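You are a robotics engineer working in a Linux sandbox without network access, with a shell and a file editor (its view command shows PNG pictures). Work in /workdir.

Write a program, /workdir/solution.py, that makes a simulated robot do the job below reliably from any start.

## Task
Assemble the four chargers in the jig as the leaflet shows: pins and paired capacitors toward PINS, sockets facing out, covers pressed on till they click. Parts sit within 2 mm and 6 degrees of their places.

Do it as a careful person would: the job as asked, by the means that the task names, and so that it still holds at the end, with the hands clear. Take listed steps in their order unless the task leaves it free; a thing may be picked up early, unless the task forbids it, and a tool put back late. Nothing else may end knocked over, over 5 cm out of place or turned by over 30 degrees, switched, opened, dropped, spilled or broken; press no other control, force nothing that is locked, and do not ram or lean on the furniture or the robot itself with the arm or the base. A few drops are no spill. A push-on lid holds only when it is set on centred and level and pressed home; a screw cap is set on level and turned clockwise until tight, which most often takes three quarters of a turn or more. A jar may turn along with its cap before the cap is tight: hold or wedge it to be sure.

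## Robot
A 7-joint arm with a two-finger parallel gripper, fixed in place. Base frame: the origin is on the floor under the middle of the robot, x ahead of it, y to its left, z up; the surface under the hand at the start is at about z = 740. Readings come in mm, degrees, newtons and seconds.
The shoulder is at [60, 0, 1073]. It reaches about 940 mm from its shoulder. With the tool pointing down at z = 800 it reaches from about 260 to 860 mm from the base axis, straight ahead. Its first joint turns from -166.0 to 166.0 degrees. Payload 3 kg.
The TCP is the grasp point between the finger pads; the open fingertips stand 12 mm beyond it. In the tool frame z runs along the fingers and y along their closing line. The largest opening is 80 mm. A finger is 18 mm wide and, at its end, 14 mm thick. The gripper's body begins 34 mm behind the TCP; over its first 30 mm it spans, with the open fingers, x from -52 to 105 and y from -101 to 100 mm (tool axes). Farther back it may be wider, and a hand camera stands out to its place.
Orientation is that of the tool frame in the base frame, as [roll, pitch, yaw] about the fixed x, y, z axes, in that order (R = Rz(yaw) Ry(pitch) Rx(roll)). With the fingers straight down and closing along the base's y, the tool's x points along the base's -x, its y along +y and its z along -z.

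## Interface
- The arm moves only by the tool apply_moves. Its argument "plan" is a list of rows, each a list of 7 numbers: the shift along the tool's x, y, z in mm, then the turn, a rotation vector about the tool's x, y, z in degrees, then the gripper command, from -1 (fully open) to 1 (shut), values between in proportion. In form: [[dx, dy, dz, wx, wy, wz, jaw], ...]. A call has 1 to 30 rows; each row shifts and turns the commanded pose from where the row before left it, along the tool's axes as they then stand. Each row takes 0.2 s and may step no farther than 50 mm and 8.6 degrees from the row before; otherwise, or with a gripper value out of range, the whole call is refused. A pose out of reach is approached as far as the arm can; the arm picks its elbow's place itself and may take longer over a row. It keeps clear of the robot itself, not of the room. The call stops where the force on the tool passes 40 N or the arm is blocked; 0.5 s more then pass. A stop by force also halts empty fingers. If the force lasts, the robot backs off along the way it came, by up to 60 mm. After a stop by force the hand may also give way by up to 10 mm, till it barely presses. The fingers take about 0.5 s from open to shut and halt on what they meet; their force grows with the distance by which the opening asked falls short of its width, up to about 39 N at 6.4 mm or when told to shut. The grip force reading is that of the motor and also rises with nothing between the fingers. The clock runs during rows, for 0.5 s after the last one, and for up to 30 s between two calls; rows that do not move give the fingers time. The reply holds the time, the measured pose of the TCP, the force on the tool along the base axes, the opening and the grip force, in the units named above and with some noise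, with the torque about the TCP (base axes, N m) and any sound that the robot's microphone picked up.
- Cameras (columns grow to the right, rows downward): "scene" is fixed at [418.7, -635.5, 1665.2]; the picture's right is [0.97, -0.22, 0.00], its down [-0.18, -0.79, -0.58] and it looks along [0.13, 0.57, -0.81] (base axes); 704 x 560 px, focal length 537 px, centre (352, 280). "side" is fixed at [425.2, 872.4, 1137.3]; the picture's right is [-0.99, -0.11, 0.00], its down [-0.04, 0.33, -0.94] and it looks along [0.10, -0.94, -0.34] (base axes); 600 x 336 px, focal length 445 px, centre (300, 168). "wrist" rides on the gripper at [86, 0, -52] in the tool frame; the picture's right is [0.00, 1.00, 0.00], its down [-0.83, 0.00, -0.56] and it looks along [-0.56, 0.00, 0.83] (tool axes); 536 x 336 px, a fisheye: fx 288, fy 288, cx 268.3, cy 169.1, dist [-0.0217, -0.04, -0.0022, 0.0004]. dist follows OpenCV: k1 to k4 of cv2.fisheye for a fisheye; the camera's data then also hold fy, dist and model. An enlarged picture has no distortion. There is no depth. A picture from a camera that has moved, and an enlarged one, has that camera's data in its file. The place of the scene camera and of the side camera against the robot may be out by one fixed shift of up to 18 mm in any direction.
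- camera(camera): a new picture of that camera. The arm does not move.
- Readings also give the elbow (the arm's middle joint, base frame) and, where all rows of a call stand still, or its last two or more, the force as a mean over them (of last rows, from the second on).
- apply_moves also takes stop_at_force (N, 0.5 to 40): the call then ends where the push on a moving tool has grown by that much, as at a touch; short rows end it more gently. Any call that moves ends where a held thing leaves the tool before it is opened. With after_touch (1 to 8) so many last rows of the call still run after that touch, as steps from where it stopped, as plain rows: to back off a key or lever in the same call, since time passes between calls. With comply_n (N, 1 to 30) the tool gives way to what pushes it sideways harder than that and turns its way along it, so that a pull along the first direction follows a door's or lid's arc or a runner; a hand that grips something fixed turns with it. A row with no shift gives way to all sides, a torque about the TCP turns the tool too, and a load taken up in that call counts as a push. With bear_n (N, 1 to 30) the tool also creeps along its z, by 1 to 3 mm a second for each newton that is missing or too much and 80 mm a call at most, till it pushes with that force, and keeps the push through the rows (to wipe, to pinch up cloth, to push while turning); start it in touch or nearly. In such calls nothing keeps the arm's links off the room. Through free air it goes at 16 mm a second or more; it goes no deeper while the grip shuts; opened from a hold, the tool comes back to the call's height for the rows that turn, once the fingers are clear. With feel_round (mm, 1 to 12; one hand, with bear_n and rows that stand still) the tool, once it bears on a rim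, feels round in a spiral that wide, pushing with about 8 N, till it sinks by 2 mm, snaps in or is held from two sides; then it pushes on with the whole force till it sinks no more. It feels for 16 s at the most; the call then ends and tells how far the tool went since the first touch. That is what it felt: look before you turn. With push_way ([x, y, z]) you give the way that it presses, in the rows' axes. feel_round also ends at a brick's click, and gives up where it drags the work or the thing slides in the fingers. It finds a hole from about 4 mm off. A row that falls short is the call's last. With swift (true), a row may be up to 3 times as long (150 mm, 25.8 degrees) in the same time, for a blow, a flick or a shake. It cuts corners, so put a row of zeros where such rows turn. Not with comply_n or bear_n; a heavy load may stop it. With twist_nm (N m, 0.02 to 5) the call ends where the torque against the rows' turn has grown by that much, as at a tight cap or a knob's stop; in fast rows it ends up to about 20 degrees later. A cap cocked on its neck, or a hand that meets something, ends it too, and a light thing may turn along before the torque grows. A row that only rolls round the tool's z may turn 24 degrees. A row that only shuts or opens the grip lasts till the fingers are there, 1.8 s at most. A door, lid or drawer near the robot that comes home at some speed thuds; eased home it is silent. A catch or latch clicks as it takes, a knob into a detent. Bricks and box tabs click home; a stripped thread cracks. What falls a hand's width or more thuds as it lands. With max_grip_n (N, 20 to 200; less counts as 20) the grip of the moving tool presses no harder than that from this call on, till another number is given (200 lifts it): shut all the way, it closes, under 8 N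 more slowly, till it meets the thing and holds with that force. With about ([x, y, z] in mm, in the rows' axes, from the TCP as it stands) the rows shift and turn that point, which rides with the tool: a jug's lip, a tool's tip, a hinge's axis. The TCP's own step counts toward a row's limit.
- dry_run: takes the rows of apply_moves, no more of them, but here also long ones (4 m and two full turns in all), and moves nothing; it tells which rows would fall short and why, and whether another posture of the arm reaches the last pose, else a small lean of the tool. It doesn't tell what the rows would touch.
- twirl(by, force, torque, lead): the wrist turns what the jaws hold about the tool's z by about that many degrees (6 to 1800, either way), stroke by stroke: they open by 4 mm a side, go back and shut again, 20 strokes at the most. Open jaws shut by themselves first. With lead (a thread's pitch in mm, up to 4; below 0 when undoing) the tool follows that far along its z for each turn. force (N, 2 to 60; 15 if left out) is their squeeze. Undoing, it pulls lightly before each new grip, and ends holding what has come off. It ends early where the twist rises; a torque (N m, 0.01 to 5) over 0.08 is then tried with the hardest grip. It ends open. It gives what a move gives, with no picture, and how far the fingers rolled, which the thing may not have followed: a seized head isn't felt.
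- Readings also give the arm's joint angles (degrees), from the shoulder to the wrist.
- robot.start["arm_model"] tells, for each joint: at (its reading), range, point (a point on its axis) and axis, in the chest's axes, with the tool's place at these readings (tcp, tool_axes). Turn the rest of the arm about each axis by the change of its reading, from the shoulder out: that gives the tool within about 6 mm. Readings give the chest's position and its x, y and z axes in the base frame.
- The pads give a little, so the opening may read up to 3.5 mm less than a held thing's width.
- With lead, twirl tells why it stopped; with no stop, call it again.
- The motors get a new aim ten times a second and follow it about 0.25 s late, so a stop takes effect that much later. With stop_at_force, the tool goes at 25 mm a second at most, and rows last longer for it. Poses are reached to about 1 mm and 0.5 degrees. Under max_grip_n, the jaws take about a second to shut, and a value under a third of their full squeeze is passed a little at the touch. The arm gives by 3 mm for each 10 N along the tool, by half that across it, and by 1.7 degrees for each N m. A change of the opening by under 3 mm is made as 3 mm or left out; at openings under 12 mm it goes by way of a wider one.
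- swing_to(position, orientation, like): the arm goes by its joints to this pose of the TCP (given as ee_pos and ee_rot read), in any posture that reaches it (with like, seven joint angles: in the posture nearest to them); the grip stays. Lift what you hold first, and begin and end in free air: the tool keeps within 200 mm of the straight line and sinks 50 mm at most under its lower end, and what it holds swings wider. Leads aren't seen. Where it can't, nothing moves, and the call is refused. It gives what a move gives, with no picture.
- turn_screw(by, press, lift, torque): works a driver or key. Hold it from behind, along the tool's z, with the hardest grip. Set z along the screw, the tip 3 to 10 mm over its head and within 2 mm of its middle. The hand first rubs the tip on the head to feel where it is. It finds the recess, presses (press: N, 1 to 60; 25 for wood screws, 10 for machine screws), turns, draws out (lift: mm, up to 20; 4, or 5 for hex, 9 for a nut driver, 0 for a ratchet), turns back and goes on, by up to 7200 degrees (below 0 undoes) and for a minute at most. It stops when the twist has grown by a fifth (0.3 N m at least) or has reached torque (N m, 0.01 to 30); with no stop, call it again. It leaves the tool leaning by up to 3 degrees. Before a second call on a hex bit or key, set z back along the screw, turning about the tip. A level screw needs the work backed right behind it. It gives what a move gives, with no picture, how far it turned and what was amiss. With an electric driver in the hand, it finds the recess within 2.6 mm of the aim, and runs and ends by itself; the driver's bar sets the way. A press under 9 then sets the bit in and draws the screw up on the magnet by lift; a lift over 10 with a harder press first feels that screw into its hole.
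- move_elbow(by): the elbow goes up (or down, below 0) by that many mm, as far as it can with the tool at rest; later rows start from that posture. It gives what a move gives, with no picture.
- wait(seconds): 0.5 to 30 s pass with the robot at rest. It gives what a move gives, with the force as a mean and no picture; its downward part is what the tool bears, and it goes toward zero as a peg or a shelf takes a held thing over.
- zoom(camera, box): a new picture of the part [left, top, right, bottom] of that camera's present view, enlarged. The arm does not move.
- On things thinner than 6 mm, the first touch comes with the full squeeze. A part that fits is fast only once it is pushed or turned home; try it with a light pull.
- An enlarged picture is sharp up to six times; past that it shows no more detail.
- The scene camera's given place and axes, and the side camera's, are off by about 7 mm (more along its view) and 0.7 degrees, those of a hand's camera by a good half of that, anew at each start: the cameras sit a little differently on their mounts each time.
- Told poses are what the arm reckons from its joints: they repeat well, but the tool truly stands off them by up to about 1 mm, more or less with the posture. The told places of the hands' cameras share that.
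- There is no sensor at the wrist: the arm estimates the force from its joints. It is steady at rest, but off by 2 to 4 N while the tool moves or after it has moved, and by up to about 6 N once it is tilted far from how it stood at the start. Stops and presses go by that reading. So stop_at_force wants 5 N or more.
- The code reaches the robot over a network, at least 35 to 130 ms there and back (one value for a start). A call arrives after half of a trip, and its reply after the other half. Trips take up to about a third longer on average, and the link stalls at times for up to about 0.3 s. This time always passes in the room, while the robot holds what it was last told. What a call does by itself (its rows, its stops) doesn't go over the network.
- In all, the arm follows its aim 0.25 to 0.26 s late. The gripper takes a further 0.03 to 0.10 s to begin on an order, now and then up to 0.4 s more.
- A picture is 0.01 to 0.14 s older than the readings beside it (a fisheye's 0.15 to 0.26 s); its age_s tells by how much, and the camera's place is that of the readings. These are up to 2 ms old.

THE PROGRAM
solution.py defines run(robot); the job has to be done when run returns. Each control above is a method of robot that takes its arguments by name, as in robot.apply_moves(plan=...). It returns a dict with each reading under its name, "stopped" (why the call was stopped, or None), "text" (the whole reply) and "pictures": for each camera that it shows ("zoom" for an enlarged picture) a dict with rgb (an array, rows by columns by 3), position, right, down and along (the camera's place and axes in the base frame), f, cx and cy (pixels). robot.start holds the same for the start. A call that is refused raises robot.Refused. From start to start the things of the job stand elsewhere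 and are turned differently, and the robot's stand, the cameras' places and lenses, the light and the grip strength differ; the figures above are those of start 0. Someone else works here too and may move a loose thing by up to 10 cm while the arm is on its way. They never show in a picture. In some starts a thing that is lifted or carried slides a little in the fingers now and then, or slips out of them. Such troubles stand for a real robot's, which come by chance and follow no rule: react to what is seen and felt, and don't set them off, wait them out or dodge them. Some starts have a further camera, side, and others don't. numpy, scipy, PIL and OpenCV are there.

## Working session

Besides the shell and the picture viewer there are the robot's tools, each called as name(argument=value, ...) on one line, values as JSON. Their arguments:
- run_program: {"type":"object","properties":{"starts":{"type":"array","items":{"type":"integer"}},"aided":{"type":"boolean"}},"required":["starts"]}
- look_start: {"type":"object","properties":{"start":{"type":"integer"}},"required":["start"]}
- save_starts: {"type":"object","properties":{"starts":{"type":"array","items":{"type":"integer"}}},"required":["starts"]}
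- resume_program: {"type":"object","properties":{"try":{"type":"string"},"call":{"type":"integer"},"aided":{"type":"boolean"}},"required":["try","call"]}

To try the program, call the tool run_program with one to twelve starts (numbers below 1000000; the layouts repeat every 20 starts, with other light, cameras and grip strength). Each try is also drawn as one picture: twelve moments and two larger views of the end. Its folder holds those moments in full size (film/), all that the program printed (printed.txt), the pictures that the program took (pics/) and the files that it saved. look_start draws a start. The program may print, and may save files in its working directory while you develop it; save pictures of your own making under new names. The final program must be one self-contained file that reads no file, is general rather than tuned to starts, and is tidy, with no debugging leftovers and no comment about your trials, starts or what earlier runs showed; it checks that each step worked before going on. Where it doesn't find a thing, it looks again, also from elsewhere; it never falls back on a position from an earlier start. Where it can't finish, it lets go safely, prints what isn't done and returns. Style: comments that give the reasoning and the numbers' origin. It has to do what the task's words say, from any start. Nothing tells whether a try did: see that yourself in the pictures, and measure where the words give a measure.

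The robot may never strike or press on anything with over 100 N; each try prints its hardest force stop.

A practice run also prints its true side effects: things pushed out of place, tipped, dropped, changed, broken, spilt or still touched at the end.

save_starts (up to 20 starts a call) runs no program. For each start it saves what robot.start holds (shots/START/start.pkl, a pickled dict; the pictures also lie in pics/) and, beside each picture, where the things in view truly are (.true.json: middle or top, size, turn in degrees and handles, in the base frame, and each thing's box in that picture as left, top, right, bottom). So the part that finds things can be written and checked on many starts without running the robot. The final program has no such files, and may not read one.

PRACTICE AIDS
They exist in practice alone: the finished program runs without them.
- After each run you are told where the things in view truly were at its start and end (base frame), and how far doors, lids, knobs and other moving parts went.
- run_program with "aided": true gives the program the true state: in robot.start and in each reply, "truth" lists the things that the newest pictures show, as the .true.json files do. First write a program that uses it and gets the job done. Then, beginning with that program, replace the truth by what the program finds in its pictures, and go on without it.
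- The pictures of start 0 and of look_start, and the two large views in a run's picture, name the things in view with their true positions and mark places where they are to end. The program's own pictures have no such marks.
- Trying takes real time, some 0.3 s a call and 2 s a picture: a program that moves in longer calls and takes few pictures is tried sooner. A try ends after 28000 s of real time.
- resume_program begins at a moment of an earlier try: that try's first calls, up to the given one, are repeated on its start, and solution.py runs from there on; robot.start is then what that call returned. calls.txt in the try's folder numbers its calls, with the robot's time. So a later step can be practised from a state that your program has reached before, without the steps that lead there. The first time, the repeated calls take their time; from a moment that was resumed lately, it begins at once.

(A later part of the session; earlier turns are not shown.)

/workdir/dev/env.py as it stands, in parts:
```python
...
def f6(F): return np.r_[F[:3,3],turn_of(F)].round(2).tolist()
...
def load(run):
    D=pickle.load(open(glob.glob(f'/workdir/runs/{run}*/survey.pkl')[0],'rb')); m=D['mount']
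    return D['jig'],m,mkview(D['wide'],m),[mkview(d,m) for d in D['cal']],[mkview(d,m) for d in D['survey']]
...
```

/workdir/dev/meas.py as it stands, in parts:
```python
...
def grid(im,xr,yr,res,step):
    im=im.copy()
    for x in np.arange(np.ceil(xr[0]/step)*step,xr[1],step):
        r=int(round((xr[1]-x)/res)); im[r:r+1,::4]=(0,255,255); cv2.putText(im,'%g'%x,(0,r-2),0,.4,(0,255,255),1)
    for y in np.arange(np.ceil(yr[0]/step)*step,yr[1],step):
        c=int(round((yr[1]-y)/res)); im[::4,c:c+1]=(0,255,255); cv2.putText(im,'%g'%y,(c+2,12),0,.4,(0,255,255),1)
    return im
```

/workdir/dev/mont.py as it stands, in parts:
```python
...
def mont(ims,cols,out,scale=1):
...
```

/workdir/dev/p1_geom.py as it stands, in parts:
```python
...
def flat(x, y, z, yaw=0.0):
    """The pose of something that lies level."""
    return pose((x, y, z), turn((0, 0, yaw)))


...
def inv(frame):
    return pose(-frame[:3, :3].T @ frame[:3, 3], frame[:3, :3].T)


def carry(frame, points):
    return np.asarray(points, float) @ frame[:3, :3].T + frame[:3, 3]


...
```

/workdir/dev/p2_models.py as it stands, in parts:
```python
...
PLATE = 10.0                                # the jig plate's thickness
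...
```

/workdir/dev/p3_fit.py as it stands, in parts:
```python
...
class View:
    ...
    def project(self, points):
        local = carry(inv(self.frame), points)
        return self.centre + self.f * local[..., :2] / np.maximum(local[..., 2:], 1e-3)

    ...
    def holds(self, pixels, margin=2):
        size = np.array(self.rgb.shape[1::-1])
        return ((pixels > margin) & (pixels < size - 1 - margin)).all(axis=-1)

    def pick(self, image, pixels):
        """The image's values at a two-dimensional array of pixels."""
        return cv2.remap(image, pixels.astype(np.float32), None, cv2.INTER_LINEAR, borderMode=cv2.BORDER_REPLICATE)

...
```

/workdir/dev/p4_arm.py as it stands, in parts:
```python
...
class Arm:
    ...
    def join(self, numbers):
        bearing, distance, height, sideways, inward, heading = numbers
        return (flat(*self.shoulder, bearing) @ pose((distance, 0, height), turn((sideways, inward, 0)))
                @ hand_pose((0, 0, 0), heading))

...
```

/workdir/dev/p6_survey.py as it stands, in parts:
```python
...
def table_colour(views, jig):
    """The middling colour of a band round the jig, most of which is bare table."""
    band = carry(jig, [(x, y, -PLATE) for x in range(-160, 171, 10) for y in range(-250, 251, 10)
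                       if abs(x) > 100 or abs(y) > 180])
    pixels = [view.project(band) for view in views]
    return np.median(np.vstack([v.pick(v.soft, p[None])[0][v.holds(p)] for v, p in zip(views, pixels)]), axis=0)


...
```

```bash
cd /workdir/dev; cat p6_survey.py p7_plan.py
```

```text
# ---------------------------------------------------------------------------
# Finding things on the table
# ---------------------------------------------------------------------------

class Sheet:
    """A level grid of square cells round a frame: columns along its x, rows along its y."""

    def __init__(self, frame, low, high, cell):
        self.frame, self.cell = frame @ flat(*low, 0), cell
        self.size = tuple(int((b - a) / cell) + 1 for a, b in zip(low, high))

    def blank(self, value=0.0):
        return np.full(self.size[::-1], value, np.float32)

    def cells(self, points):
        return carry(inv(self.frame), points)[..., :2] / self.cell

    def place(self, cell):
        return carry(self.frame, (cell[0] * self.cell, cell[1] * self.cell, 0))

    def plan(self, *bodies):
        """The outline from above of each solid of these bodies, in cells."""
        return [self.cells(carry(frame, corners)) for shape, frame in bodies for corners in shape.corners]

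    def lay(self, view, image, height=0.0):
        """An image of the view as it falls on the grid at this height over it, and 0 where it ends."""
        lens = np.array([[view.f, 0, view.centre[0]], [0, view.f, view.centre[1]], [0, 0, 1]])
        plane = (inv(view.frame) @ raised(self.frame, height))[:3, [0, 1, 3]] * (self.cell, self.cell, 1)
        return cv2.warpPerspective(image, lens @ plane, self.size, flags=cv2.INTER_LINEAR | cv2.WARP_INVERSE_MAP)


def paint(image, outlines, value=1.0):
    """Fills the convex hull of each set of pixels."""
    for pixels in outlines:
        cv2.fillConvexPoly(image, cv2.convexHull(np.round(pixels * 16).astype(np.int32)), value, shift=4)
    return image


def spot_jig(view, level_z):
    """Where the pattern of the jig's orange guides matches a wide view best, and how well (-1 to 1)."""
    redness = (view.soft[..., 0] - view.soft[..., 2]) / (view.soft.sum(2) + 30)
    small = Sheet(np.eye(4), (-81, -171), (93, 171), 3.0)
    pattern = small.blank(-0.6)
    paint(pattern, [small.cells(JIG.corners[-1])], 0.0)
    paint(pattern, [small.cells(corners) for corners in JIG.corners[:-1]], 1.0)
    pattern = cv2.GaussianBlur(pattern, (0, 0), 1)
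    best = (-1.0, None)
    middle = view.on_level(np.array(view.rgb.shape[1::-1]) / 2, level_z)
    for yaw in range(0, 360, 2):
        sheet = Sheet(flat(*middle, yaw), (-540, -540), (540, 540), 3.0)
        laid = cv2.GaussianBlur(sheet.lay(view, redness, 3), (0, 0), 1)
        laid[::2] += 0.02                   # faint stripes, or the match would be undefined on blank ground
        _, score, _, corner = cv2.minMaxLoc(cv2.matchTemplate(laid, pattern, cv2.TM_CCOEFF_NORMED))
        if score > best[0]:
            best = score, flat(*sheet.place(corner), yaw) @ inv(small.frame)
    return best


def table_colour(views, jig):
    """The middling colour of a band round the jig, most of which is bare table."""
    band = carry(jig, [(x, y, -PLATE) for x in range(-160, 171, 10) for y in range(-250, 251, 10)
                       if abs(x) > 100 or abs(y) > 180])
    pixels = [view.project(band) for view in views]
    return np.median(np.vstack([v.pick(v.soft, p[None])[0][v.holds(p)] for v, p in zip(views, pixels)]), axis=0)


def masks(view, table):
    """Three images of 0 and 1: not hidden by the fingers; covered by a thing; bare table."""
    share = view.soft / table
    warmth, blue = share[..., 0] / (share[..., 2] + 1e-3), share[..., 2]
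    # White, black and card are all greyer than the blue table, by 1.5 and more. Upright black faces
    # mirror its blue, but are half as bright as the table beside them, while shadows are soft.
    plain = ((abs(warmth - 1) < 0.2) & (blue > 0.4)).astype(np.float32)
    beside = cv2.blur(plain * blue, (61, 61)) / (cv2.blur(plain, (61, 61)) + 1e-3)
    thing = ((warmth > 1.3) | (blue < 0.65 * beside) | (blue < 0.25)).astype(np.uint8)
    gaps, _ = ndimage.label(thing == 0)
    thing[np.bincount(gaps.ravel())[gaps] < 400] = 1            # blue ports and capacitors
    shape, tool = view.hand
    seen = paint(np.ones_like(plain), [view.project(carry(tool, np.vstack(shape.corners)))], 0.0)
    seen = cv2.erode(seen, np.ones((9, 9)))
    return seen, seen * thing, seen * (1 - thing) * (warmth > 0.75)


def likely_places(sheet, covered, shape, rest):
    """Poses at which the shape's plan is covered and a band round it is bare, each with its score."""
    reach = 2 * int(shape.radius / 2 + 5)
    small = Sheet(np.eye(4), (-reach, -reach), (reach, reach), sheet.cell)
    plan = paint(small.blank(), small.plan((shape, rest @ pose(-shape.middle))))
    centred = pose(-small.place(ndimage.center_of_mass(plan)[::-1]) - carry(rest, shape.middle) * (1, 1, 0)) @ rest
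    size = [fft.next_fast_len(n + len(plan)) for n in covered.shape]
    spectrum = fft.rfft2(covered, size)
    best, turned = sheet.blank(-1), sheet.blank()
    for yaw in range(0, 360, 6):
        plan = paint(small.blank(), small.plan((shape, flat(0, 0, 0, yaw) @ centred)))
        band = cv2.dilate(plan, np.ones((7, 7))) - cv2.dilate(plan, np.ones((3, 3)))
        score = fft.irfft2(spectrum * fft.rfft2((plan / plan.sum() - band / band.sum())[::-1, ::-1], size), size)
        score = score[len(plan) // 2:, len(plan) // 2:][:len(best), :best.shape[1]]
        turned[score > best] = yaw
        best = np.maximum(best, score)
    places = []
    while best.max() > 0.55:
        _, score, _, cell = cv2.minMaxLoc(best)
        places.append((score, flat(*sheet.place(cell), yaw_of(sheet.frame) + turned[cell[::-1]]), centred))
        cv2.circle(best, cell, int(0.4 * reach), -1, -1)
    return places


def best_views(views, point, count):
    """The closest views that show the point with room round it and clear of the fingers."""
    def shows(view):
        fingertips = view.project(carry(view.hand[1], (0, 0, FINGERTIP)))
        pixel = view.project(point)
        return view.holds(pixel, 30) and (abs(pixel[0] - fingertips[0]) > 80 or pixel[1] < fingertips[1] - 50)

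    return sorted(filter(shows, views), key=lambda view: norm(view.place - point))[:count]


def port_outward(views, frame):
    """Above 0 if a socket block at this pose shows its blue port toward -x and its gold strips toward +x."""
    total = 0.0
    for view, face in itertools.product(views, (-1, 1)):
        facing = face * unit(carry(inv(frame), view.place))[0]
        if facing > 0.25:
            # On the face: the port's tongue, the two strips, and plain plastic.
            spots = [[(-2, 10), (2, 10), (0, 9), (0, 10.5)], [(-8, 5), (8, 5), (-8, 9), (8, 9)],
                     [(-13, 8), (13, 8), (-13, 5), (13, 5)]]
            colours = view.pick(view.soft, view.project(carry(frame, np.insert(spots, 0, 0, axis=2) + (6.4 * face, 0, 0))))
            tongue, strips, plain = ((colours[..., 2] - colours[..., 0]) / (colours.sum(2) + 20)).mean(1)
            total -= face * facing * (tongue + strips - 2 * plain)
    return total


def right_way_round(kind, views, frame):
    """Edges do not tell a socket block's two faces apart, but their colours do."""
    return frame @ flat(0, 0, 0, 180) if kind.role == "socket" and port_outward(views, frame) < 0 else frame


class Survey:
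    """What views from all round tell about the table: its parts, its bare places, and all else on it."""

    def __init__(self, views, jig, wanted):
        self.views, self.table = views, table_colour(views, jig)
        # The sheet covers what the arm can reach on the jig's side.
        self.sheet = sheet = Sheet(jig @ flat(0, 0, -PLATE), (-330, -700), (480, 700), 2.0)
        self.seen, self.thing, bare = zip(*[masks(view, self.table) for view in views])
        count = self.votes(self.seen, 3)
        # A cell is covered if nearly all views agree; beside a thing, some see the table.
        self.covered = np.clip((self.votes(self.thing, 3) / (count + 1e-3) - 0.6) / 0.3, 0, 1)
        self.bare = self.votes(bare, 0) > 0.5
        self.parts = self.recognise(collections.Counter(wanted))
        known = paint(sheet.blank(), sheet.plan((JIG, jig), *[part.body for part in self.parts]))
        other = (self.covered > 0.5) & (cv2.dilate(known, np.ones((11, 11))) == 0) | (count < 0.5)
        self.fixtures = self.carve(cv2.morphologyEx(other.astype(np.float32), cv2.MORPH_OPEN, np.ones((3, 3))))

    def votes(self, images, height):
        return sum(self.sheet.lay(view, image, height) for view, image in zip(self.views, images))

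    def carve(self, footprints):
        """Heights for unknown things: each may reach up to where some view looks past it onto the table."""
        clear = [cv2.erode(seen - thing, np.ones((5, 5))) for seen, thing in zip(self.seen, self.thing)]
        heights = self.sheet.blank(260)
        for height in (200, 150, 110, 80, 60, 45, 30, 18):
            heights[self.votes(clear, height) > 0.9] = height
        # Rims overhang their feet by a few millimetres.
        return cv2.dilate(heights * footprints, np.ones((5, 5)))

    def recognise(self, wanted):
        """Tries each kind wherever its plan matches, and keeps those that the edges bear out best."""
        sheet = self.sheet
        blues = [seen * view.soft[..., 2] / np.float32(self.table[2]) for view, seen in zip(self.views, self.seen)]
        brightness = cv2.blur(self.votes(blues, 12) / (self.votes(self.seen, 12) + 1e-3), (5, 5))
        guesses = [(kind, *place) for kind in wanted for place in likely_places(sheet, self.covered, kind.shape, np.eye(4))]
        tried = []
        for kind, score, spot, centred in guesses:
            rival = max(s for _, s, other, _ in guesses if norm(other[:2, 3] - spot[:2, 3]) < 20)
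            column, row = np.round(sheet.cells(spot[:3, 3])).astype(int)
            near = best_views(self.views, spot[:3, 3], 4)
            if near and score > rival - 0.2 and kind.brightness[0] < brightness[row, column] < kind.brightness[1]:
                for flip in (0, 180) if kind.role in ("board", "pins") else (0,):
                    match = fit(near, kind.shape, spot @ flat(0, 0, 0, flip) @ centred, (2, 2, 1, 0.01, 0.01, 3), (), BLUE)
                    if match.support > 0.45:
                        # A plan that matches 0.1 better is worth 20 mm of edges.
                        tried.append((match.evidence + 200 * score, kind, right_way_round(kind, near, match.frame)))
        parts, taken = [], sheet.blank()
        for _, kind, frame in sorted(tried, key=lambda t: -t[0]):
            plan = paint(sheet.blank(), sheet.plan((kind.shape, frame)))
            if wanted[kind] and (plan * taken).sum() < 0.2 * plan.sum():
                parts.append(Part(kind, frame))
                wanted[kind] -= 1
                taken += plan
        return parts


# ---------------------------------------------------------------------------
# Room to move in, and grasps
# ---------------------------------------------------------------------------

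class Ground:
    """The heights of everything on the table, for telling how much room there is round a point."""

    LEVELS = np.array([0.5, 4, 7, 9.5, 11.5, 14, 16.5, 19, 22, 24.5, 28, 32, 35, 45, 60, 80, 110, 150, 200, 260])

    def __init__(self, survey, bodies):
        self.sheet = sheet = survey.sheet
        self.table = sheet.frame[2, 3]
        solids = [carry(frame, corners) for shape, frame in bodies for corners in shape.corners]
        heights = sheet.blank()
        for corners in sorted(solids, key=lambda c: c[:, 2].max()):
            paint(heights, [sheet.cells(corners)], corners[:, 2].max() - self.table)
        heights = np.maximum(heights, survey.fixtures)

        def distance(inside):
            return cv2.distanceTransform(inside.astype(np.uint8), cv2.DIST_L2, 5).clip(0, 200) * sheet.cell

        self.gaps = np.array([distance(heights <= level) - distance(heights > level) for level in self.LEVELS])

    def gap(self, points):
        """How far each point is, sideways, from anything that stands higher; below 0 inside it."""
        layer = np.searchsorted(self.LEVELS, points[:, 2] - self.table, "right") - 1
        cells = self.sheet.cells(points)
        gaps = ndimage.map_coordinates(self.gaps, [layer, cells[:, 1], cells[:, 0]], order=1, mode="nearest")
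        return np.where(layer < 0, -30, gaps)

    def crowding(self, tool, points):
        """A price for too little room: 3 mm are wanted round the fingers and 8 round the rest."""
        tips, body = self.gap(carry(tool, points[0])).min(), self.gap(carry(raised(tool, -6), points[1])).min()
        return np.interp(tips, (-6, 0, 1, 3), (100, 25, 8, 0)) + np.interp(body, (-80, 0, 8), (90, 12, 0))


Grasp = collections.namedtuple("Grasp", "cost tool opening handle side slew pitch roll")

RESTING = 12.0      # the price of setting a part down once more to take it anew


def grasp_pose(handle, side, slew, pitch, roll, opening):
    """The tool on a handle, in the part's frame: the pads' lowest corner over its middle."""
    tool = hand_pose((0, 0, 0), handle.angle + side + slew, pitch, roll)
    corner = carry(tool, (-9 * np.clip(pitch / 25, -1, 1), 0, FINGERTIP))
    lowest = carry(tool, rect(-9, 9, -opening / 2 - 14, opening / 2 + 14, FINGERTIP))[:, 2].min()
    return pose((handle.x - corner[0], handle.y - corner[1], handle.tips - lowest)) @ tool


def grasp_choices(kind):
    """Every way to take a kind of part, cheapest first.

    A lean about the closing line (pitch) leaves the pads flat on the part. With slew the part turns
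    into the jaws as they shut, and with roll it tips into them, so both are kept for need.
    """
    choices = []
    for handle, side, slew, pitch, roll, spare in itertools.product(
            kind.handles, (0, 180), (0, 10, -10, 20, -20, 30, -30), range(-48, 49, 4), (0, 5, -5, 10, -10), (7, 3.5)):
        across = handle.width / math.cos(math.radians(slew)) + 18 * math.tan(math.radians(abs(slew)))
        opening = across + 2 * spare
        overlap = handle.top - handle.tips - (handle.width + 14 + spare) * math.sin(math.radians(abs(roll)))
        if opening > 80 or overlap < (4.5 + abs(pitch) / 10 if handle is kind.handles[0] else 2.5 + abs(pitch) / 16):
            continue
        ready = handle is kind.handles[0] and slew == roll == 0 and abs(pitch) <= 12
        cost = (RESTING * (not ready) + handle.cost + 0.12 * abs(pitch) + 0.01 * slew ** 2 + 0.2 * abs(slew)
                + 0.8 * abs(roll) + (7 - spare) / 2)
        choices.append((cost, opening, handle, side, slew, pitch, roll))
    return sorted(choices, key=lambda choice: choice[0])


def plan_grasp(arm, ground, part, extra):
    """The cheapest grasp, counting the arm's strain, lack of room and extra(handle, side)."""
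    best = None
    for cost, opening, *way in grasp_choices(part.kind):
        if cost >= (best.cost if best else 100):
            break
        tool = part.frame @ grasp_pose(*way, opening)
        cost += arm.strain(tool) + extra(*way[:2])
        if cost < (best.cost if best else 100):
            cost += ground.crowding(tool, hand_points(opening))
            if cost < (best.cost if best else 100):
                best = Grasp(cost, tool, opening, *way)
    return best
```

```bash
cd /workdir/dev; cat env.py mont.py t4.py x2.py; cat x1.py
```

```text
import sys,os,glob,pickle,json,time
sys.path.insert(0,'/workdir/dev')
for _p in sorted(glob.glob('/workdir/dev/p[0-9]_*.py')): exec(compile(open(_p).read(),_p,'exec'))
from mont import mont
np.set_printoptions(suppress=True,precision=2,linewidth=160)
def f6(F): return np.r_[F[:3,3],turn_of(F)].round(2).tolist()
def mkview(d,mount,width=0):
    v=View.__new__(View); v.rgb=cv2.imdecode(d['rgb'],1); v.f=d['f']; v.centre=d['centre']; v.told=d['told']; v.frame=v.told@mount
    v.soft=cv2.GaussianBlur(v.rgb.astype(np.float32),(0,0),0.8); v.hand=(fingers(d.get('width',width)),d['tool']); return v
def load(run):
    D=pickle.load(open(glob.glob(f'/workdir/runs/{run}*/survey.pkl')[0],'rb')); m=D['mount']
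    return D['jig'],m,mkview(D['wide'],m),[mkview(d,m) for d in D['cal']],[mkview(d,m) for d in D['survey']]
def draw(view,shape,frame,others=(),ground=ANY,im=None,col=(0,255,0),up=1):
    if im is None: im=cv2.resize(view.rgb[...,::-1].copy(),None,fx=up,fy=up,interpolation=cv2.INTER_CUBIC)
    sp=max(.5,3*view.grain(carry(frame,shape.middle)))
    i,_,_=visible_edges(view,shape,frame,others,ground,sp)
    for u,v in (view.project(carry(frame,shape.samples(sp)[0][i]))+.5)*up-.5: im[int(round(v)),int(round(u))]=col
    return im
def truth(i):
    T={}
    for f in glob.glob(f'/workdir/shots/{i%20}/pics/*.true.json'):
        for t in json.load(open(f))['things']: T[(t['name'],tuple(t['centre']))]=t
    return list(T.values())
import sys,cv2,numpy as np
def mont(ims,cols,out,scale=1):
    ims=[cv2.imread(i) if isinstance(i,str) else i for i in ims]
    if scale!=1: ims=[cv2.resize(i,None,fx=scale,fy=scale,interpolation=cv2.INTER_AREA if scale<1 else cv2.INTER_CUBIC) for i in ims]
    h=max(i.shape[0] for i in ims); w=max(i.shape[1] for i in ims)
    rows=(len(ims)+cols-1)//cols
    M=np.zeros((rows*h,cols*w,3),np.uint8)
    for k,i in enumerate(ims):
        if i.ndim==2: i=cv2.cvtColor(i,cv2.COLOR_GRAY2BGR)
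        M[k//cols*h:k//cols*h+i.shape[0],k%cols*w:k%cols*w+i.shape[1]]=i
    cv2.imwrite(out,M)
if __name__=='__main__':
    mont(sys.argv[3:],int(sys.argv[1]),'/workdir/pics/a.png',float(sys.argv[2]))
from env import *
class R: pass
ims=[]
for run in sys.argv[1:]:
    jig,m,w,cal,S=load(run); t0=time.time(); n=int(run[9:])
    r=R(); r.start=pickle.load(open(f'/workdir/shots/{n%20}/start.pkl','rb')); arm=Arm(r)
    sv=Survey(S,jig,[st[c] for st in STEPS for c in COLOURS]); t1=time.time()
    G=Ground(sv,[(JIG,jig)]+[p.body for p in sv.parts]); t2=time.time()
    T=truth(n); out=[]
    for p in sv.parts:
        t=min(T,key=lambda t:norm(p.middle[:2]-t['centre'][:2])); d=norm(p.middle[:2]-t['centre'][:2]); dy=wrap(yaw_of(p.frame)-t['yaw']+(90 if p.kind.role=='socket' else -90),180 if p.kind.either_way else 360)
        bad=(d>3 or abs(dy)>3 or t['name'].split()[0] not in p.kind.name+' charger' or t['name'].split()[-1] not in p.kind.name) if p.kind.role!='cover' else d<30
        g=plan_grasp(arm,G,p,lambda h,s:0)
        if bad or g is None or g.cost>3: out.append(f"  {'BAD' if bad else ''} {p.kind.name} {p.middle[:2].round()} "+(f"cost {g.cost:.0f} strain {arm.strain(g.tool):.0f} crowd {G.crowding(g.tool,hand_points(g.opening)):.0f} h{p.kind.handles.index(g.handle)} side{g.side} slew{g.slew} pitch{g.pitch} roll{g.roll} open{g.opening:.0f}" if g else 'NONE'))
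    print(run,len(sv.parts),'t',round(t1-t0),round(t2-t1,1),round(time.time()-t2)); print('\n'.join(out))
    im=cv2.applyColorMap(np.clip(sv.fixtures,0,255).astype(np.uint8),cv2.COLORMAP_JET); im[(G.gaps[0]<0)&(sv.fixtures==0)]=255
    ims.append(im.transpose(1,0,2)[::-1,::-1])
mont(ims,2,'/workdir/pics/a.png',.8)
import pickle
def f6(F): return np.r_[F[:3,3],turn_of(F)].round(2).tolist()
def lookout(a,bearing,radius,z,h,tilt):
    return a.viewing(carry(flat(*a.shoulder[:2],z,bearing),(radius,0,0)),bearing+h,tilt,0)
def run(robot):
    np.set_printoptions(suppress=True,precision=2)
    a=Arm(robot); out={}
    def go(T,**k):
        if not a.move(T,rest=2,**k): print('fail',f6(T),a.reply['joint angles'],a.reply['stopped'])
    b=a.bearing(a.tool[:3,3])
    go(lookout(a,b,440,740+380,0,20),opening=0)
    v=a.zoom(30,160,506,180); s,jig=spot_jig(v,750)
    go(a.viewing(jig[:3,3],a.bearing(jig[:3,3]),20,330))
    v=a.look(box_round(JIG,jig,30)); s2,jig=spot_jig(v,750); j2=jig
    jig,s3=fit([v],JIG,jig,(2,2,2,1e-4,1e-4,1),(),BLUE)
    out['wide']=v
    views=[]
    for h,t in ((180,0),(90,0),(0,-10),(-80,0),(0,25)):
        go(a.viewing(jig[:3,3],yaw_of(jig)+h,t,200)); views.append(a.look(carry(jig,[(x,y,0) for x in(-70,80) for y in (-80,80)])))
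    j3=jig
    jig,a.mount,s4=calibrate(views,jig); print(np.round([s,s2,s3,s4],2),(inv(jig)@j3)[:3,3],'jig',jig[:3,3],round(yaw_of(jig),1),'mount',f6(a.mount))
    out['cal']=views
    b=a.bearing(jig[:3,3]); views=[]
    for r,h,t,ds in ((380,0,20,(-51,-17,17,51)),(620,0,15,(39,13,-13,-39)),(830,180,10,(-40,-20,0,20,40))):
      for d in ds:
        go(lookout(a,b+d,r,jig[2,3]+290,h,t),step=50)
        views+=[a.zoom(14,140,288,150),a.zoom(248,140,522,150)]
    def plain(v): return dict(rgb=cv2.imencode('.png',v.rgb)[1],f=v.f,centre=v.centre,told=v.told,tool=v.hand[1])
    pickle.dump(dict(jig=jig,mount=a.mount,wide=plain(out['wide']),cal=[plain(v) for v in out['cal']],survey=[plain(v) for v in views]),open('survey.pkl','wb'))
import pickle,sys
sys.path.insert(0,'/workdir/dev')
from dims import draw
N=[0]
def show(tag,view,*bodies,others=()):
    im=None
    for k,(sh,fr) in enumerate(bodies):
        im=draw(view,sh,fr,[b for j,b in enumerate(bodies) if j!=k]+list(others),im=im,col=[(0,255,0),(0,0,255),(255,0,255)][k%3])
    N[0]+=1; cv2.imwrite(f'd{N[0]:03d}_{tag}.png',im[::-1,::-1])
def f6(F): return np.r_[F[:3,3],turn_of(F)].round(2).tolist()
def run(robot):
    np.set_printoptions(suppress=True,precision=2)
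    a=Arm(robot); truth=robot.start['truth']
    jig=flat(600,-69,750,0); views=[]; hands=[]
    for h,t in ((0,25),(-80,0),(0,-10),(90,0),(180,0)):
        T=hand_pose((0,0,0),h,t); T[:3,3]=jig[:3,3]-(T@a.eye)[:3,3]-(T@a.eye)[:3,2]*200
        a.move(T,rest=2); views.append(a.look(carry(jig,[(x,y,0) for x in(-70,80) for y in (-80,80)]))); hands.append(a.own_fingers())
    jig,a.mount=calibrate(views,hands,jig); print('jig',f6(jig),'mount',f6(a.mount))
    a.move(hand_pose(jig[:3,3]+(0,0,40),0),opening=0)
    a.move(hand_pose(jig[:3,3]+(0,0,18),0),rest=2); print(a.tool[:3,3],a.reply['force'],a.width)
    a.move(raised(a.aim,60))
    table=jig[2,3]-PLATE
    PL={0:[],1:[],2:[],3:[]}
    def do(kind,guess,side,nest):
        print('==',kind.name); placed=PL[nest]
        guess=guess.copy(); guess[2,3]=table
        G=guess@kind.grip(side); up=G.copy(); up[2,3]=table+75
        a.move(up,opening=kind.width+16,rest=2)
        v=a.look(box_round(kind.shape,guess,10))
        P,s=fit([v],kind.shape,guess,(2,2,1,.01,.01,2),[a.own_fingers()],BLUE); print('part',f6(P),s); show('part',v,(kind.shape,P),others=[a.own_fingers()])
        G=P@kind.grip(side)
        a.move(raised(G,12),G,step=10,rest=1); print('at grip',f6(inv(G)@a.tool),a.reply['force'])
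        a.set_opening(0); print('gripped',a.width,a.reply['finger_force'],a.reply['force'],f6(inv(G)@a.tool))
        held=inv(kind.grip(side))
        shell=placed[0][1] if placed else jig@flat(0,NESTS[nest],0)
        T=shell@kind.seat@kind.grip(side)
        depth={'shell':6.8,'cover':4+7,'board':RIM-FLOOR-1.6}.get(kind.role,RIM-FLOOR)
        u1=G.copy(); u1[2,3]=table+75; u2=T.copy(); u2[2,3]=table+75
        a.move(u1,u2,raised(T,depth+7),step=30,rest=2); print('hover',a.width,a.reply['force'])
        v=a.look(np.r_[box_round(kind.shape,a.tool@held,6),box_round(kind.shape,shell@kind.seat,10)])
        oth=[a.own_fingers(),(JIG,jig)]+placed
        H,s=fit([v],kind.shape,a.tool@held,(1,.6,1,.5,1.5,1),oth); print('held',f6(inv(a.tool@held)@H),s)
        held=inv(a.tool)@H
        J,s=fit([v],JIG,jig,(1,1,1,.01,.01,.3),[a.own_fingers(),(kind.shape,H)]+placed,BLUE); print('jig',f6(inv(jig)@J),s)
        if placed:
            S,s=fit([v],placed[0][0],J@inv(jig)@shell,(.5,.5,.2,.01,.01,.4),[a.own_fingers(),(kind.shape,H),(JIG,J)]+placed[1:]); print('shell',f6(inv(J@flat(0,NESTS[nest],0))@S),s)
            placed[0]=(placed[0][0],jig@inv(J)@S)
            show('hover',v,(kind.shape,H),(JIG,J),(placed[0][0],S),others=[a.own_fingers()]+placed[1:])
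        else:
            S=J@flat(0,NESTS[nest],0); show('hover',v,(kind.shape,H),(JIG,J),others=[a.own_fingers()])
        T=S@kind.seat@inv(held)
        bias=np.zeros(6)
        def aimat(z): 
            G=raised(T,z); return pose(G[:3,3]+bias[:3],turn(bias[3:])@G[:3,:3])
        for z in (depth+5.5,depth+4,depth+2.5,depth+1):
            a.move(aimat(z),rest=1); G=raised(T,z); e=np.r_[G[:3,3]-a.tool[:3,3],turn_of(G@inv(a.tool))]; print('  servo',e,bias)
            bias+=e*(1,1,0,0,0,1)*0.9
        for z in (depth-2,depth-4,-1.2) if kind.role!='cover' else (6,3,1,-1,-3,-5,-7,-9):
            ok=a.move(aimat(z),step=1.5,rest=2); print('  z',round(z,1),f6(inv(T)@a.tool),a.reply['force'],a.reply['wrist_torque'],a.width,a.reply['stopped'],[l for l in a.reply['text'].split('\n') if 'click' in l or 'sound' in l])
            if a.tool[2,3]-a.aim[2,3]>1.2 and z>0 and kind.role!='cover':
                a.move(a.aim,rest=2,bear_n=10,feel_round=3); print(a.reply['text'].split('chest')[0],a.reply['stopped']); print('  felt',f6(inv(T)@a.tool)); a.aim=a.tool; break
            if not ok: break
        v=a.look(box_round(kind.shape,S@kind.seat,12)); show('in',v,(kind.shape,S@kind.seat),others=[a.own_fingers()]+placed)
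        a.move(raised(a.tool,-.3)); a.set_opening(kind.width+7)
        a.move(raised(a.aim,45),step=15,rest=2)
        v=a.look(box_round(kind.shape,S@kind.seat,12))
        Q,s=fit([v],kind.shape,S@kind.seat,(1,1,1,1,1,1),[a.own_fingers(),(JIG,J)]+placed); print('after',f6(inv(S@kind.seat)@Q),s)
        show('after',v,(kind.shape,Q),others=[a.own_fingers(),(JIG,J)]+placed)
        placed.append((kind.shape,jig@inv(J)@Q))
    do(SHELLS['white'],flat(453,61,0,-14),0,0)
    do(SHELLS['black'],flat(749,193,0,94),0,2)
    do(BOARD,flat(599,222,0,106),0,0)
    do(BOARD,flat(534,313,0,169),180,2)
    do(PINS['white'],flat(683,130,0,186),180,0)
    do(PINS['black'],flat(735.5,-212,0,-86),0,2)
    do(SOCKETS['black'],flat(400,-214,0,-41+180),180,0)
    do(SOCKETS['black'],flat(807,-158,0,78),0,2)
    do(COVERS['white'],flat(597,-283,0,-17.5),0,0)
```

View /workdir/start0/pics/000_scene.png

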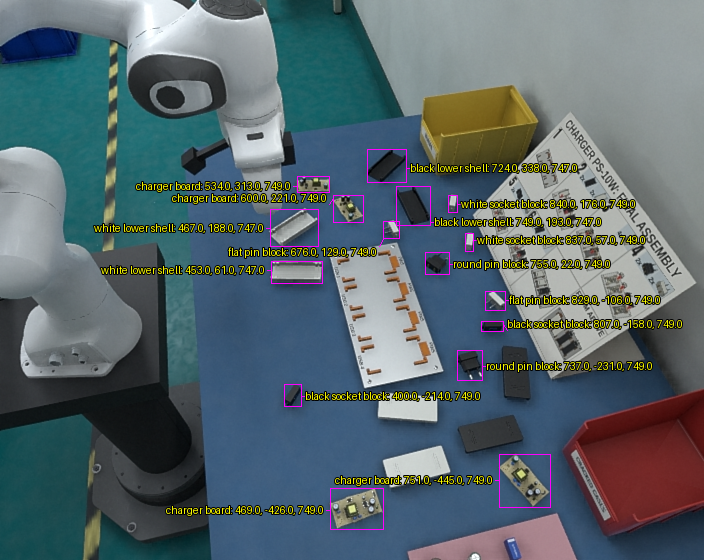

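```bash
cd /workdir/dev; time python t4.py 014_start24 014_start25 014_start27 014_start28 014_start32 014_start34; ls /workdir/shots/0/pics; python - <<'E'
import json
d=json.load(open('/workdir/shots/0/pics/'+[f for f in __import__('os').listdir('/workdir/shots/0/pics') if 'scene' in f and 'true' in f][0]))
print(d.keys()); print(d['things'][0]); print([t['name'] for t in d['things']])
E
```

```text
014_start24 20 t 13 0.1 9
   white shell [402.  38.] cost 20 strain 0 crowd 0 h3 side180 slew0 pitch32 roll0 open60
   board [ 636. -552.] cost 25 strain 0 crowd 0 h2 side0 slew0 pitch-20 roll-10 open24
   board [ 745. -543.] cost 37 strain 4 crowd 0 h3 side0 slew-20 pitch36 roll-5 open31
   black shell [798. -48.] cost 18 strain 0 crowd 0 h3 side180 slew0 pitch16 roll0 open60
   black cover [ 734. -455.] cost 5 strain 3 crowd 0 h0 side180 slew0 pitch-12 roll0 open60
   flat pin block [ 801. -293.] cost 7 strain 0 crowd 6 h0 side180 slew0 pitch-12 roll0 open48
  BAD white socket block [ 416. -117.] cost 3 strain 1 crowd 0 h0 side0 slew0 pitch-12 roll0 open48
   black socket block [850. 134.] cost 35 strain 1 crowd 7 h2 side180 slew-20 pitch-24 roll5 open34
014_start25 20 t 12 0.1 2
   board [ 657. -392.] cost 22 strain 0 crowd 0 h8 side180 slew-10 pitch-4 roll0 open27
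   round pin block [808. -56.] cost 17 strain 0 crowd 0 h3 side180 slew0 pitch0 roll0 open63
   round pin block [865. 266.] cost 52 strain 9 crowd 20 h2 side180 slew0 pitch48 roll0 open63
   white socket block [ 783. -254.] cost 13 strain 0 crowd 0 h2 side180 slew0 pitch0 roll0 open27
014_start27 20 t 13 0.1 6
   black shell [637. 531.] cost 25 strain 3 crowd 22 h0 side0 slew0 pitch0 roll0 open60
   board [857. 210.] cost 27 strain 0 crowd 1 h2 side0 slew10 pitch40 roll5 open27
   black cover [809. 393.] cost 16 strain 0 crowd 0 h1 side180 slew0 pitch20 roll0 open60
   black socket block [541. 718.] cost 42 strain 3 crowd 20 h1 side0 slew0 pitch44 roll0 open54
014_start28 20 t 12 0.1 4
   white shell [479.  33.] cost 3 strain 2 crowd 0 h0 side0 slew0 pitch12 roll0 open60
   board [ 673. -503.] cost 25 strain 0 crowd 1 h7 side0 slew10 pitch-24 roll0 open27
   white cover [ 402. -125.] cost 9 strain 8 crowd 0 h0 side180 slew0 pitch-12 roll0 open60
   black cover [ 746. -418.] cost 3 strain 2 crowd 0 h0 side0 slew0 pitch-12 roll0 open60
   flat pin block [799. -24.] cost 19 strain 0 crowd 0 h2 side180 slew10 pitch-4 roll0 open46
   white socket block [ 797. -223.] cost 13 strain 0 crowd 11 h0 side0 slew0 pitch-12 roll0 open48
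   black socket block [ 823. -326.] cost 21 strain 2 crowd 0 h2 side0 slew0 pitch-20 roll5 open27
   round pin block [869. 169.] cost 63 strain 1 crowd 41 h2 side180 slew0 pitch-28 roll0 open63
014_start32 20 t 13 0.1 2
   white shell [425. -58.] cost 6 strain 5 crowd 0 h0 side0 slew0 pitch12 roll0 open60
   board [ 583. -447.] cost 18 strain 0 crowd 0 h8 side180 slew0 pitch0 roll0 open24
   round pin block [814. -50.] cost 23 strain 0 crowd 2 h2 side0 slew-10 pitch-12 roll0 open67
   round pin block [ 801. -148.] cost 17 strain 0 crowd 0 h2 side0 slew0 pitch0 roll0 open63
   flat pin block [ 849. -344.] cost 61 strain 12 crowd 22 h1 side0 slew-20 pitch48 roll0 open63
   black socket block [766.  91.] cost 13 strain 0 crowd 0 h2 side0 slew0 pitch0 roll0 open27
014_start34 20 t 13 0.1 3
   white shell [243. 846.] cost 19 strain 0 crowd 0 h1 side180 slew0 pitch44 roll0 open60
   black shell [334. 765.] cost 3 strain 2 crowd 0 h0 side180 slew0 pitch-12 roll0 open60
   board [812. 228.] cost 26 strain 0 crowd 0 h2 side0 slew0 pitch-24 roll-10 open24
   round pin block [745. 470.] cost 21 strain 2 crowd 0 h3 side180 slew0 pitch-16 roll0 open63
   round pin block [532. 671.] cost 16 strain 0 crowd 0 h0 side0 slew-10 pitch-12 roll0 open52
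000_scene.json
000_scene.png
000_scene.true.json
000_side.json
000_side.png
000_side.true.json
000_wrist.json
000_wrist.png
000_wrist.true.json
dict_keys(['time_s', 'things'])
{'name': 'white lower shell', 'centre': [453.0, 61.0, 747.0], 'size': [46.0, 104.0, 14.0], 'yaw': -104.0, 'tilt': 0, 'foot_top_z': [740.0, 754.0], 'box': [271, 261, 322, 283]}
['white lower shell', 'charger board', 'flat pin block', 'white socket block', 'white lower shell', 'charger board', 'flat pin block', 'white socket block', 'black lower shell', 'charger board', 'round pin block', 'black socket block', 'black lower shell', 'charger board', 'round pin block', 'black socket block']
real	1m46.250s
user	2m32.127s
sys	0m6.328s
```

View /workdir/pics/a.png

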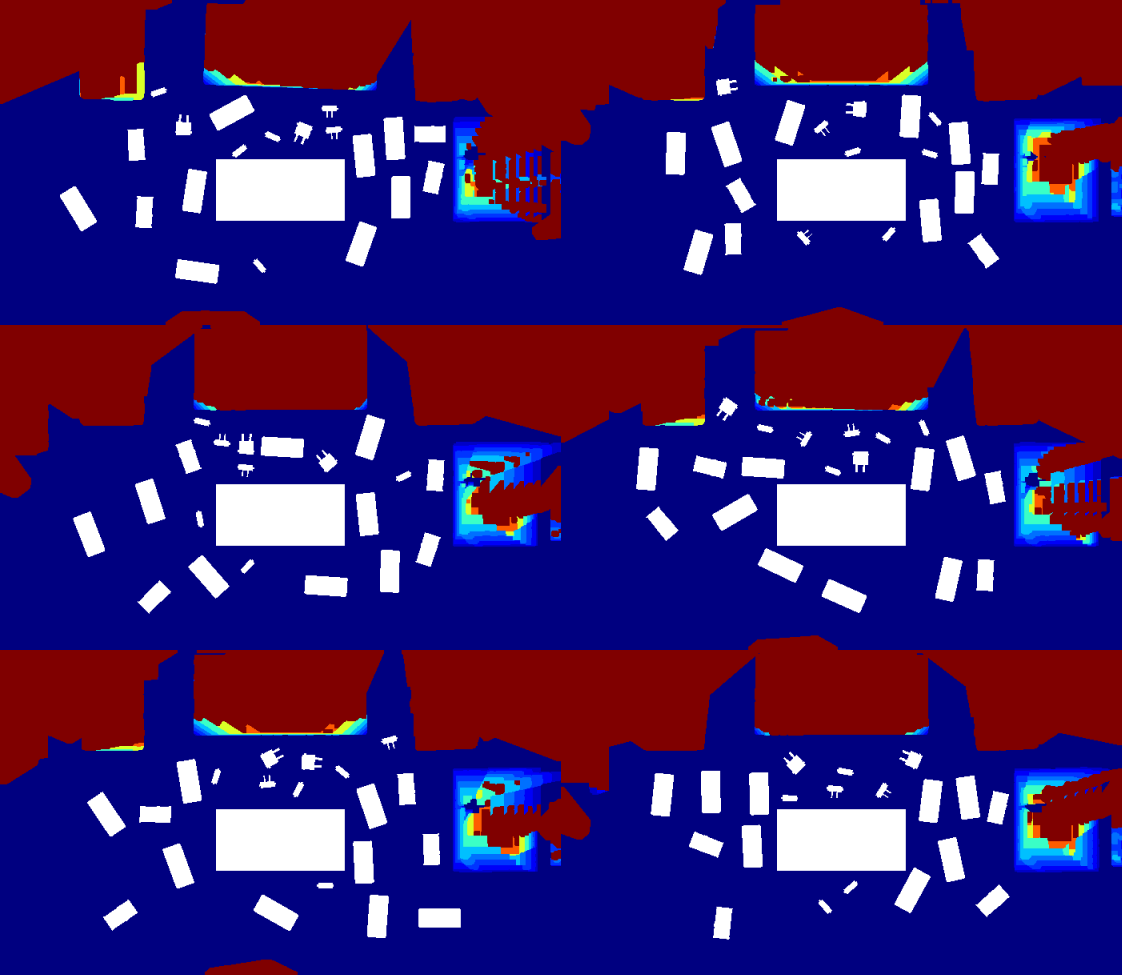

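```bash
cd /workdir/dev; cat meas.py; cat > t5.py <<'E'
from env import *
jig,m,w,cal,S=load('014_start25')
print(f6(jig))
ims=[]
for i,v in enumerate(S[:16]):
    im=v.rgb[...,::-1].copy(); cv2.putText(im,str(i),(5,40),0,1.5,(0,255,0),3); ims.append(im)
print(im.shape)
mont(ims,6,'/workdir/pics/a.png',.42)
E
python t5.py
```

```text
import numpy as np, cv2, pickle, sys
from scipy.spatial import ConvexHull
from scipy.spatial.transform import Rotation as Rot
from scipy.optimize import least_squares
from scipy import ndimage
sys.path.insert(0,'/workdir/dev')
from mont import mont
from lib import R_of
def rz(a): a=np.radians(a); return np.array([[np.cos(a),-np.sin(a),0],[np.sin(a),np.cos(a),0],[0,0,1]])
def cam(s,mount):
    p=s['pic']; A=np.c_[p['right'],p['down'],p['along']]; u,_,v=np.linalg.svd(A); A=u@v
    return np.array(p['position'])+A@mount[:3], A@Rot.from_rotvec(mount[3:],degrees=True).as_matrix()
def proj(s,mount,P):
    c,A=cam(s,mount); d=(P-c)@A; p=s['pic']
    return np.stack([p['cx']+p['f']*d[...,0]/d[...,2],p['cy']+p['f']*d[...,1]/d[...,2]],-1)
def rect(s,mount,pose,z,xr,yr,res=0.1):
    """picture on plane z of frame pose=(x,y,z,yaw): up=+x, left=+y"""
    X,Y=np.meshgrid(np.arange(xr[1],xr[0],-res),np.arange(yr[1],yr[0],-res),indexing='ij')
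    P=np.stack([X,Y,X*0+z],-1)@rz(pose[3]).T+pose[:3]
    uv=proj(s,mount,P).astype(np.float32)-0.5
    return cv2.remap(np.ascontiguousarray(s['pic']['rgb'][...,::-1]),uv[...,0],uv[...,1],cv2.INTER_CUBIC)
def grid(im,xr,yr,res,step):
    im=im.copy()
    for x in np.arange(np.ceil(xr[0]/step)*step,xr[1],step):
        r=int(round((xr[1]-x)/res)); im[r:r+1,::4]=(0,255,255); cv2.putText(im,'%g'%x,(0,r-2),0,.4,(0,255,255),1)
    for y in np.arange(np.ceil(yr[0]/step)*step,yr[1],step):
        c=int(round((yr[1]-y)/res)); im[::4,c:c+1]=(0,255,255); cv2.putText(im,'%g'%y,(c+2,12),0,.4,(0,255,255),1)
    return im
[599.24, -19.26, 749.46, 0.0, 0.0, -0.03]
(536, 536, 3)
```

View /workdir/pics/a.png

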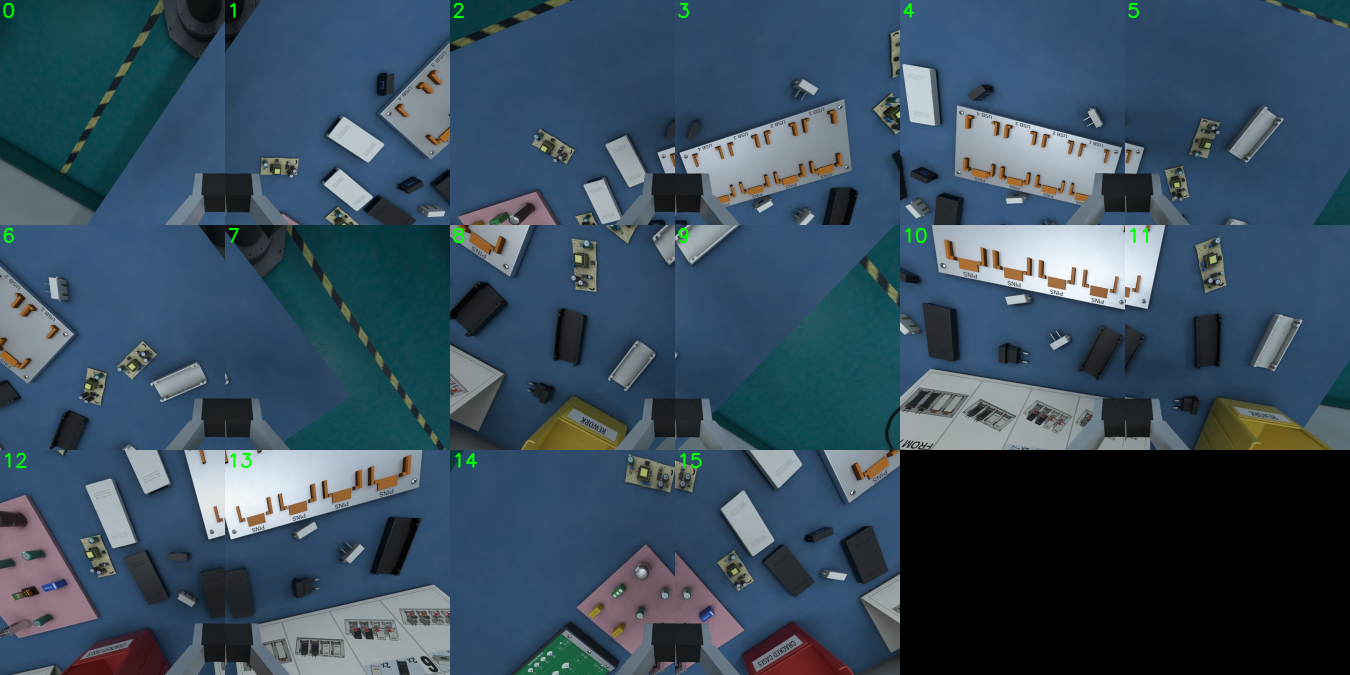

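```bash
cd /workdir/dev; cat > t5.py <<'E'
from env import *
from meas import grid
jig,m,w,cal,S=load('014_start25')
T=jig@flat(0,0,-PLATE)
def rec(v,O,U,V,ur,vr,res=.8):
    a,b=np.meshgrid(np.arange(ur[1],ur[0],-res),np.arange(vr[1],vr[0],-res),indexing='ij')
    P=carry(T,np.array(O)+a[...,None]*np.array(U)+b[...,None]*np.array(V))
    return grid(cv2.remap(v.rgb[...,::-1].copy(),v.project(P).astype(np.float32),None,cv2.INTER_LINEAR),ur,vr,res,50)
if __name__=='__main__':
  ims=[rec(S[i],(0,0,0),(1,0,0),(0,1,0),(100,420),(100,520),1) for i in (8,11,25,23)]+[rec(S[i],(0,0,0),(1,0,0),(0,1,0),(100,420),(-620,-200),1) for i in (12,15,16,17)]
  mont(ims,4,'/workdir/pics/a.png',.85)
  for i in (8,11,25,23,12,15,16,17): print(i,carry(inv(T),S[i].place))
E
python t5.py
```

```text
8 [-44.14 390.62 306.4 ]
11 [ 69.87 136.06 305.9 ]
25 [112.42 530.91 307.11]
23 [248.32 277.04 306.2 ]
12 [  60.22 -143.04  305.4 ]
15 [ -70.86 -390.19  304.9 ]
16 [  79.55 -535.57  304.8 ]
17 [  79.45 -535.57  304.9 ]
```

View /workdir/pics/a.png

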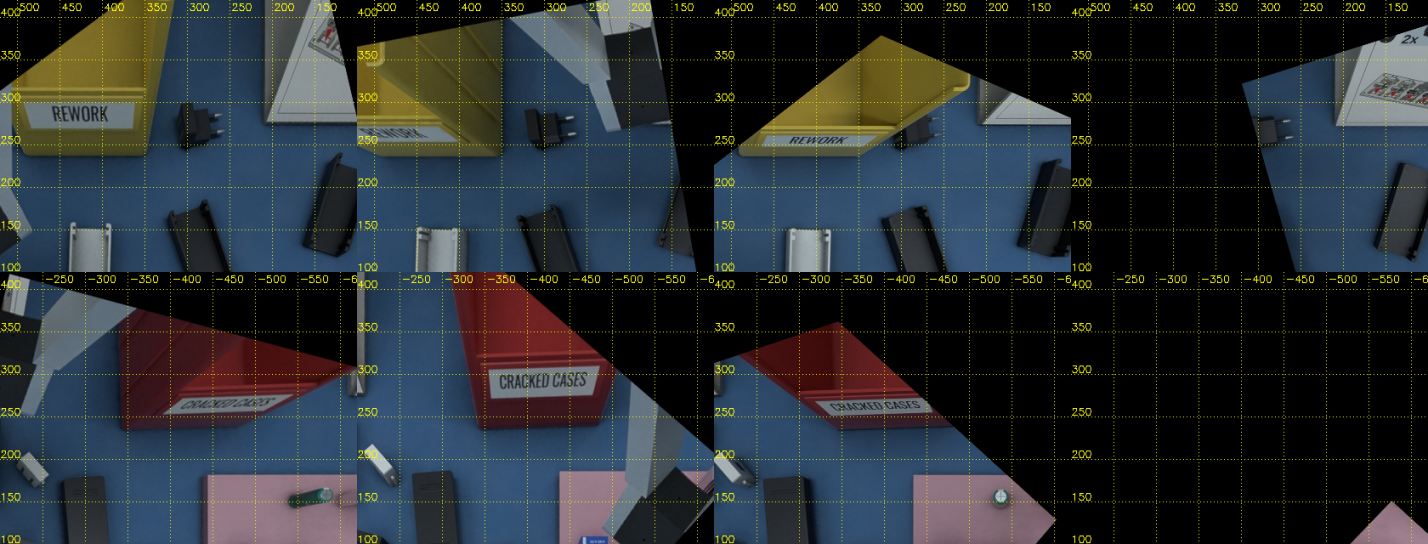

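```bash
cd /workdir/dev; cat > t6.py <<'E'
from env import *
from t5 import rec
for run in ('014_start24','014_start25','014_start27','014_start28','014_start32','014_start34'):
    jig,m,w,cal,S=load(run); T=jig@flat(0,0,-PLATE); table=table_colour(S,jig); out=[]
    for name,(xr,yr) in dict(pad=((-60,150),(-600,-480)),leaf=((290,350),(-150,150)),red=((245,330),(-450,-360)),yel=((245,330),(370,470))).items():
        P=carry(T,[(x,y,0) for x in np.linspace(*xr,12) for y in np.linspace(*yr,12)])
        C=np.vstack([v.pick(v.soft,v.project(P)[None])[0][v.holds(v.project(P))] for v in S])/table
        r=C[:,0]/C[:,2]; g=C[:,1]/C[:,2]
        out.append(f"{name} R/B {np.percentile(r,[15,50,85]).round(1)} G/B {np.percentile(g,[15,50,85]).round(2)} B {np.percentile(C[:,2],[15,50,85]).round(2)}")
    print(run,table.round()); print('\n'.join(out))
E
python t6.py
```

```text
014_start24 [ 45.  70. 101.]
pad R/B [1.8 2.4 2.4] G/B [1.24 1.25 1.29] B [0.56 1.21 1.3 ]
leaf R/B [2.  2.1 2.1] G/B [1.35 1.38 1.38] B [0.75 1.52 1.68]
red R/B [1.9 4.7 5.1] G/B [1.05 1.13 1.33] B [0.24 0.28 1.34]
yel R/B [3.5 5.5 6.5] G/B [2.2  3.25 3.61] B [0.29 0.41 0.58]
014_start25 [ 50.  78. 108.]
pad R/B [1.9 2.4 2.4] G/B [1.24 1.25 1.27] B [0.5  1.08 1.24]
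leaf R/B [2. 2. 2.] G/B [1.36 1.36 1.37] B [0.98 1.43 1.53]
red R/B [1.9 4.5 6.2] G/B [1.04 1.27 1.35] B [0.25 0.31 0.93]
yel R/B [2.3 4.9 6.6] G/B [1.53 3.02 3.7 ] B [0.28 0.39 0.69]
014_start27 [ 68. 103. 144.]
pad R/B [1.8 2.3 2.4] G/B [1.25 1.26 1.28] B [0.58 1.16 1.34]
leaf R/B [2. 2. 2.] G/B [1.36 1.36 1.37] B [1.07 1.28 1.55]
red R/B [1.9 3.8 4.4] G/B [1.07 1.12 1.32] B [0.3  0.35 1.26]
yel R/B [1.9 4.4 4.9] G/B [1.33 2.73 3.04] B [0.37 0.43 1.32]
014_start28 [ 68. 105. 143.]
pad R/B [1.8 2.4 2.4] G/B [1.25 1.26 1.28] B [0.67 1.18 1.36]
leaf R/B [2. 2. 2.] G/B [1.35 1.36 1.37] B [0.8  1.25 1.53]
red R/B [1.9 3.7 4.3] G/B [1.05 1.12 1.31] B [0.27 0.33 1.19]
yel R/B [3.5 5.3 6.2] G/B [2.3  3.16 3.56] B [0.29 0.41 0.58]
014_start32 [ 71. 103. 135.]
pad R/B [1.8 2.3 2.3] G/B [1.24 1.26 1.27] B [0.66 1.14 1.3 ]
leaf R/B [1.9 1.9 2. ] G/B [1.34 1.35 1.37] B [0.87 1.36 1.56]
red R/B [1.9 3.9 4.8] G/B [1.07 1.19 1.31] B [0.27 0.36 1.2 ]
yel R/B [3.2 4.9 6.2] G/B [2.11 3.   3.65] B [0.33 0.4  0.67]
014_start34 [ 55.  83. 110.]
pad R/B [1.8 2.4 2.4] G/B [1.25 1.26 1.28] B [0.51 1.11 1.31]
leaf R/B [2. 2. 2.] G/B [1.35 1.36 1.37] B [1.21 1.54 1.62]
red R/B [1.9 3.6 4.6] G/B [1.03 1.12 1.31] B [0.26 0.32 1.24]
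yel R/B [1.8 4.3 4.8] G/B [1.31 2.77 3.  ] B [0.32 0.35 1.23]
```

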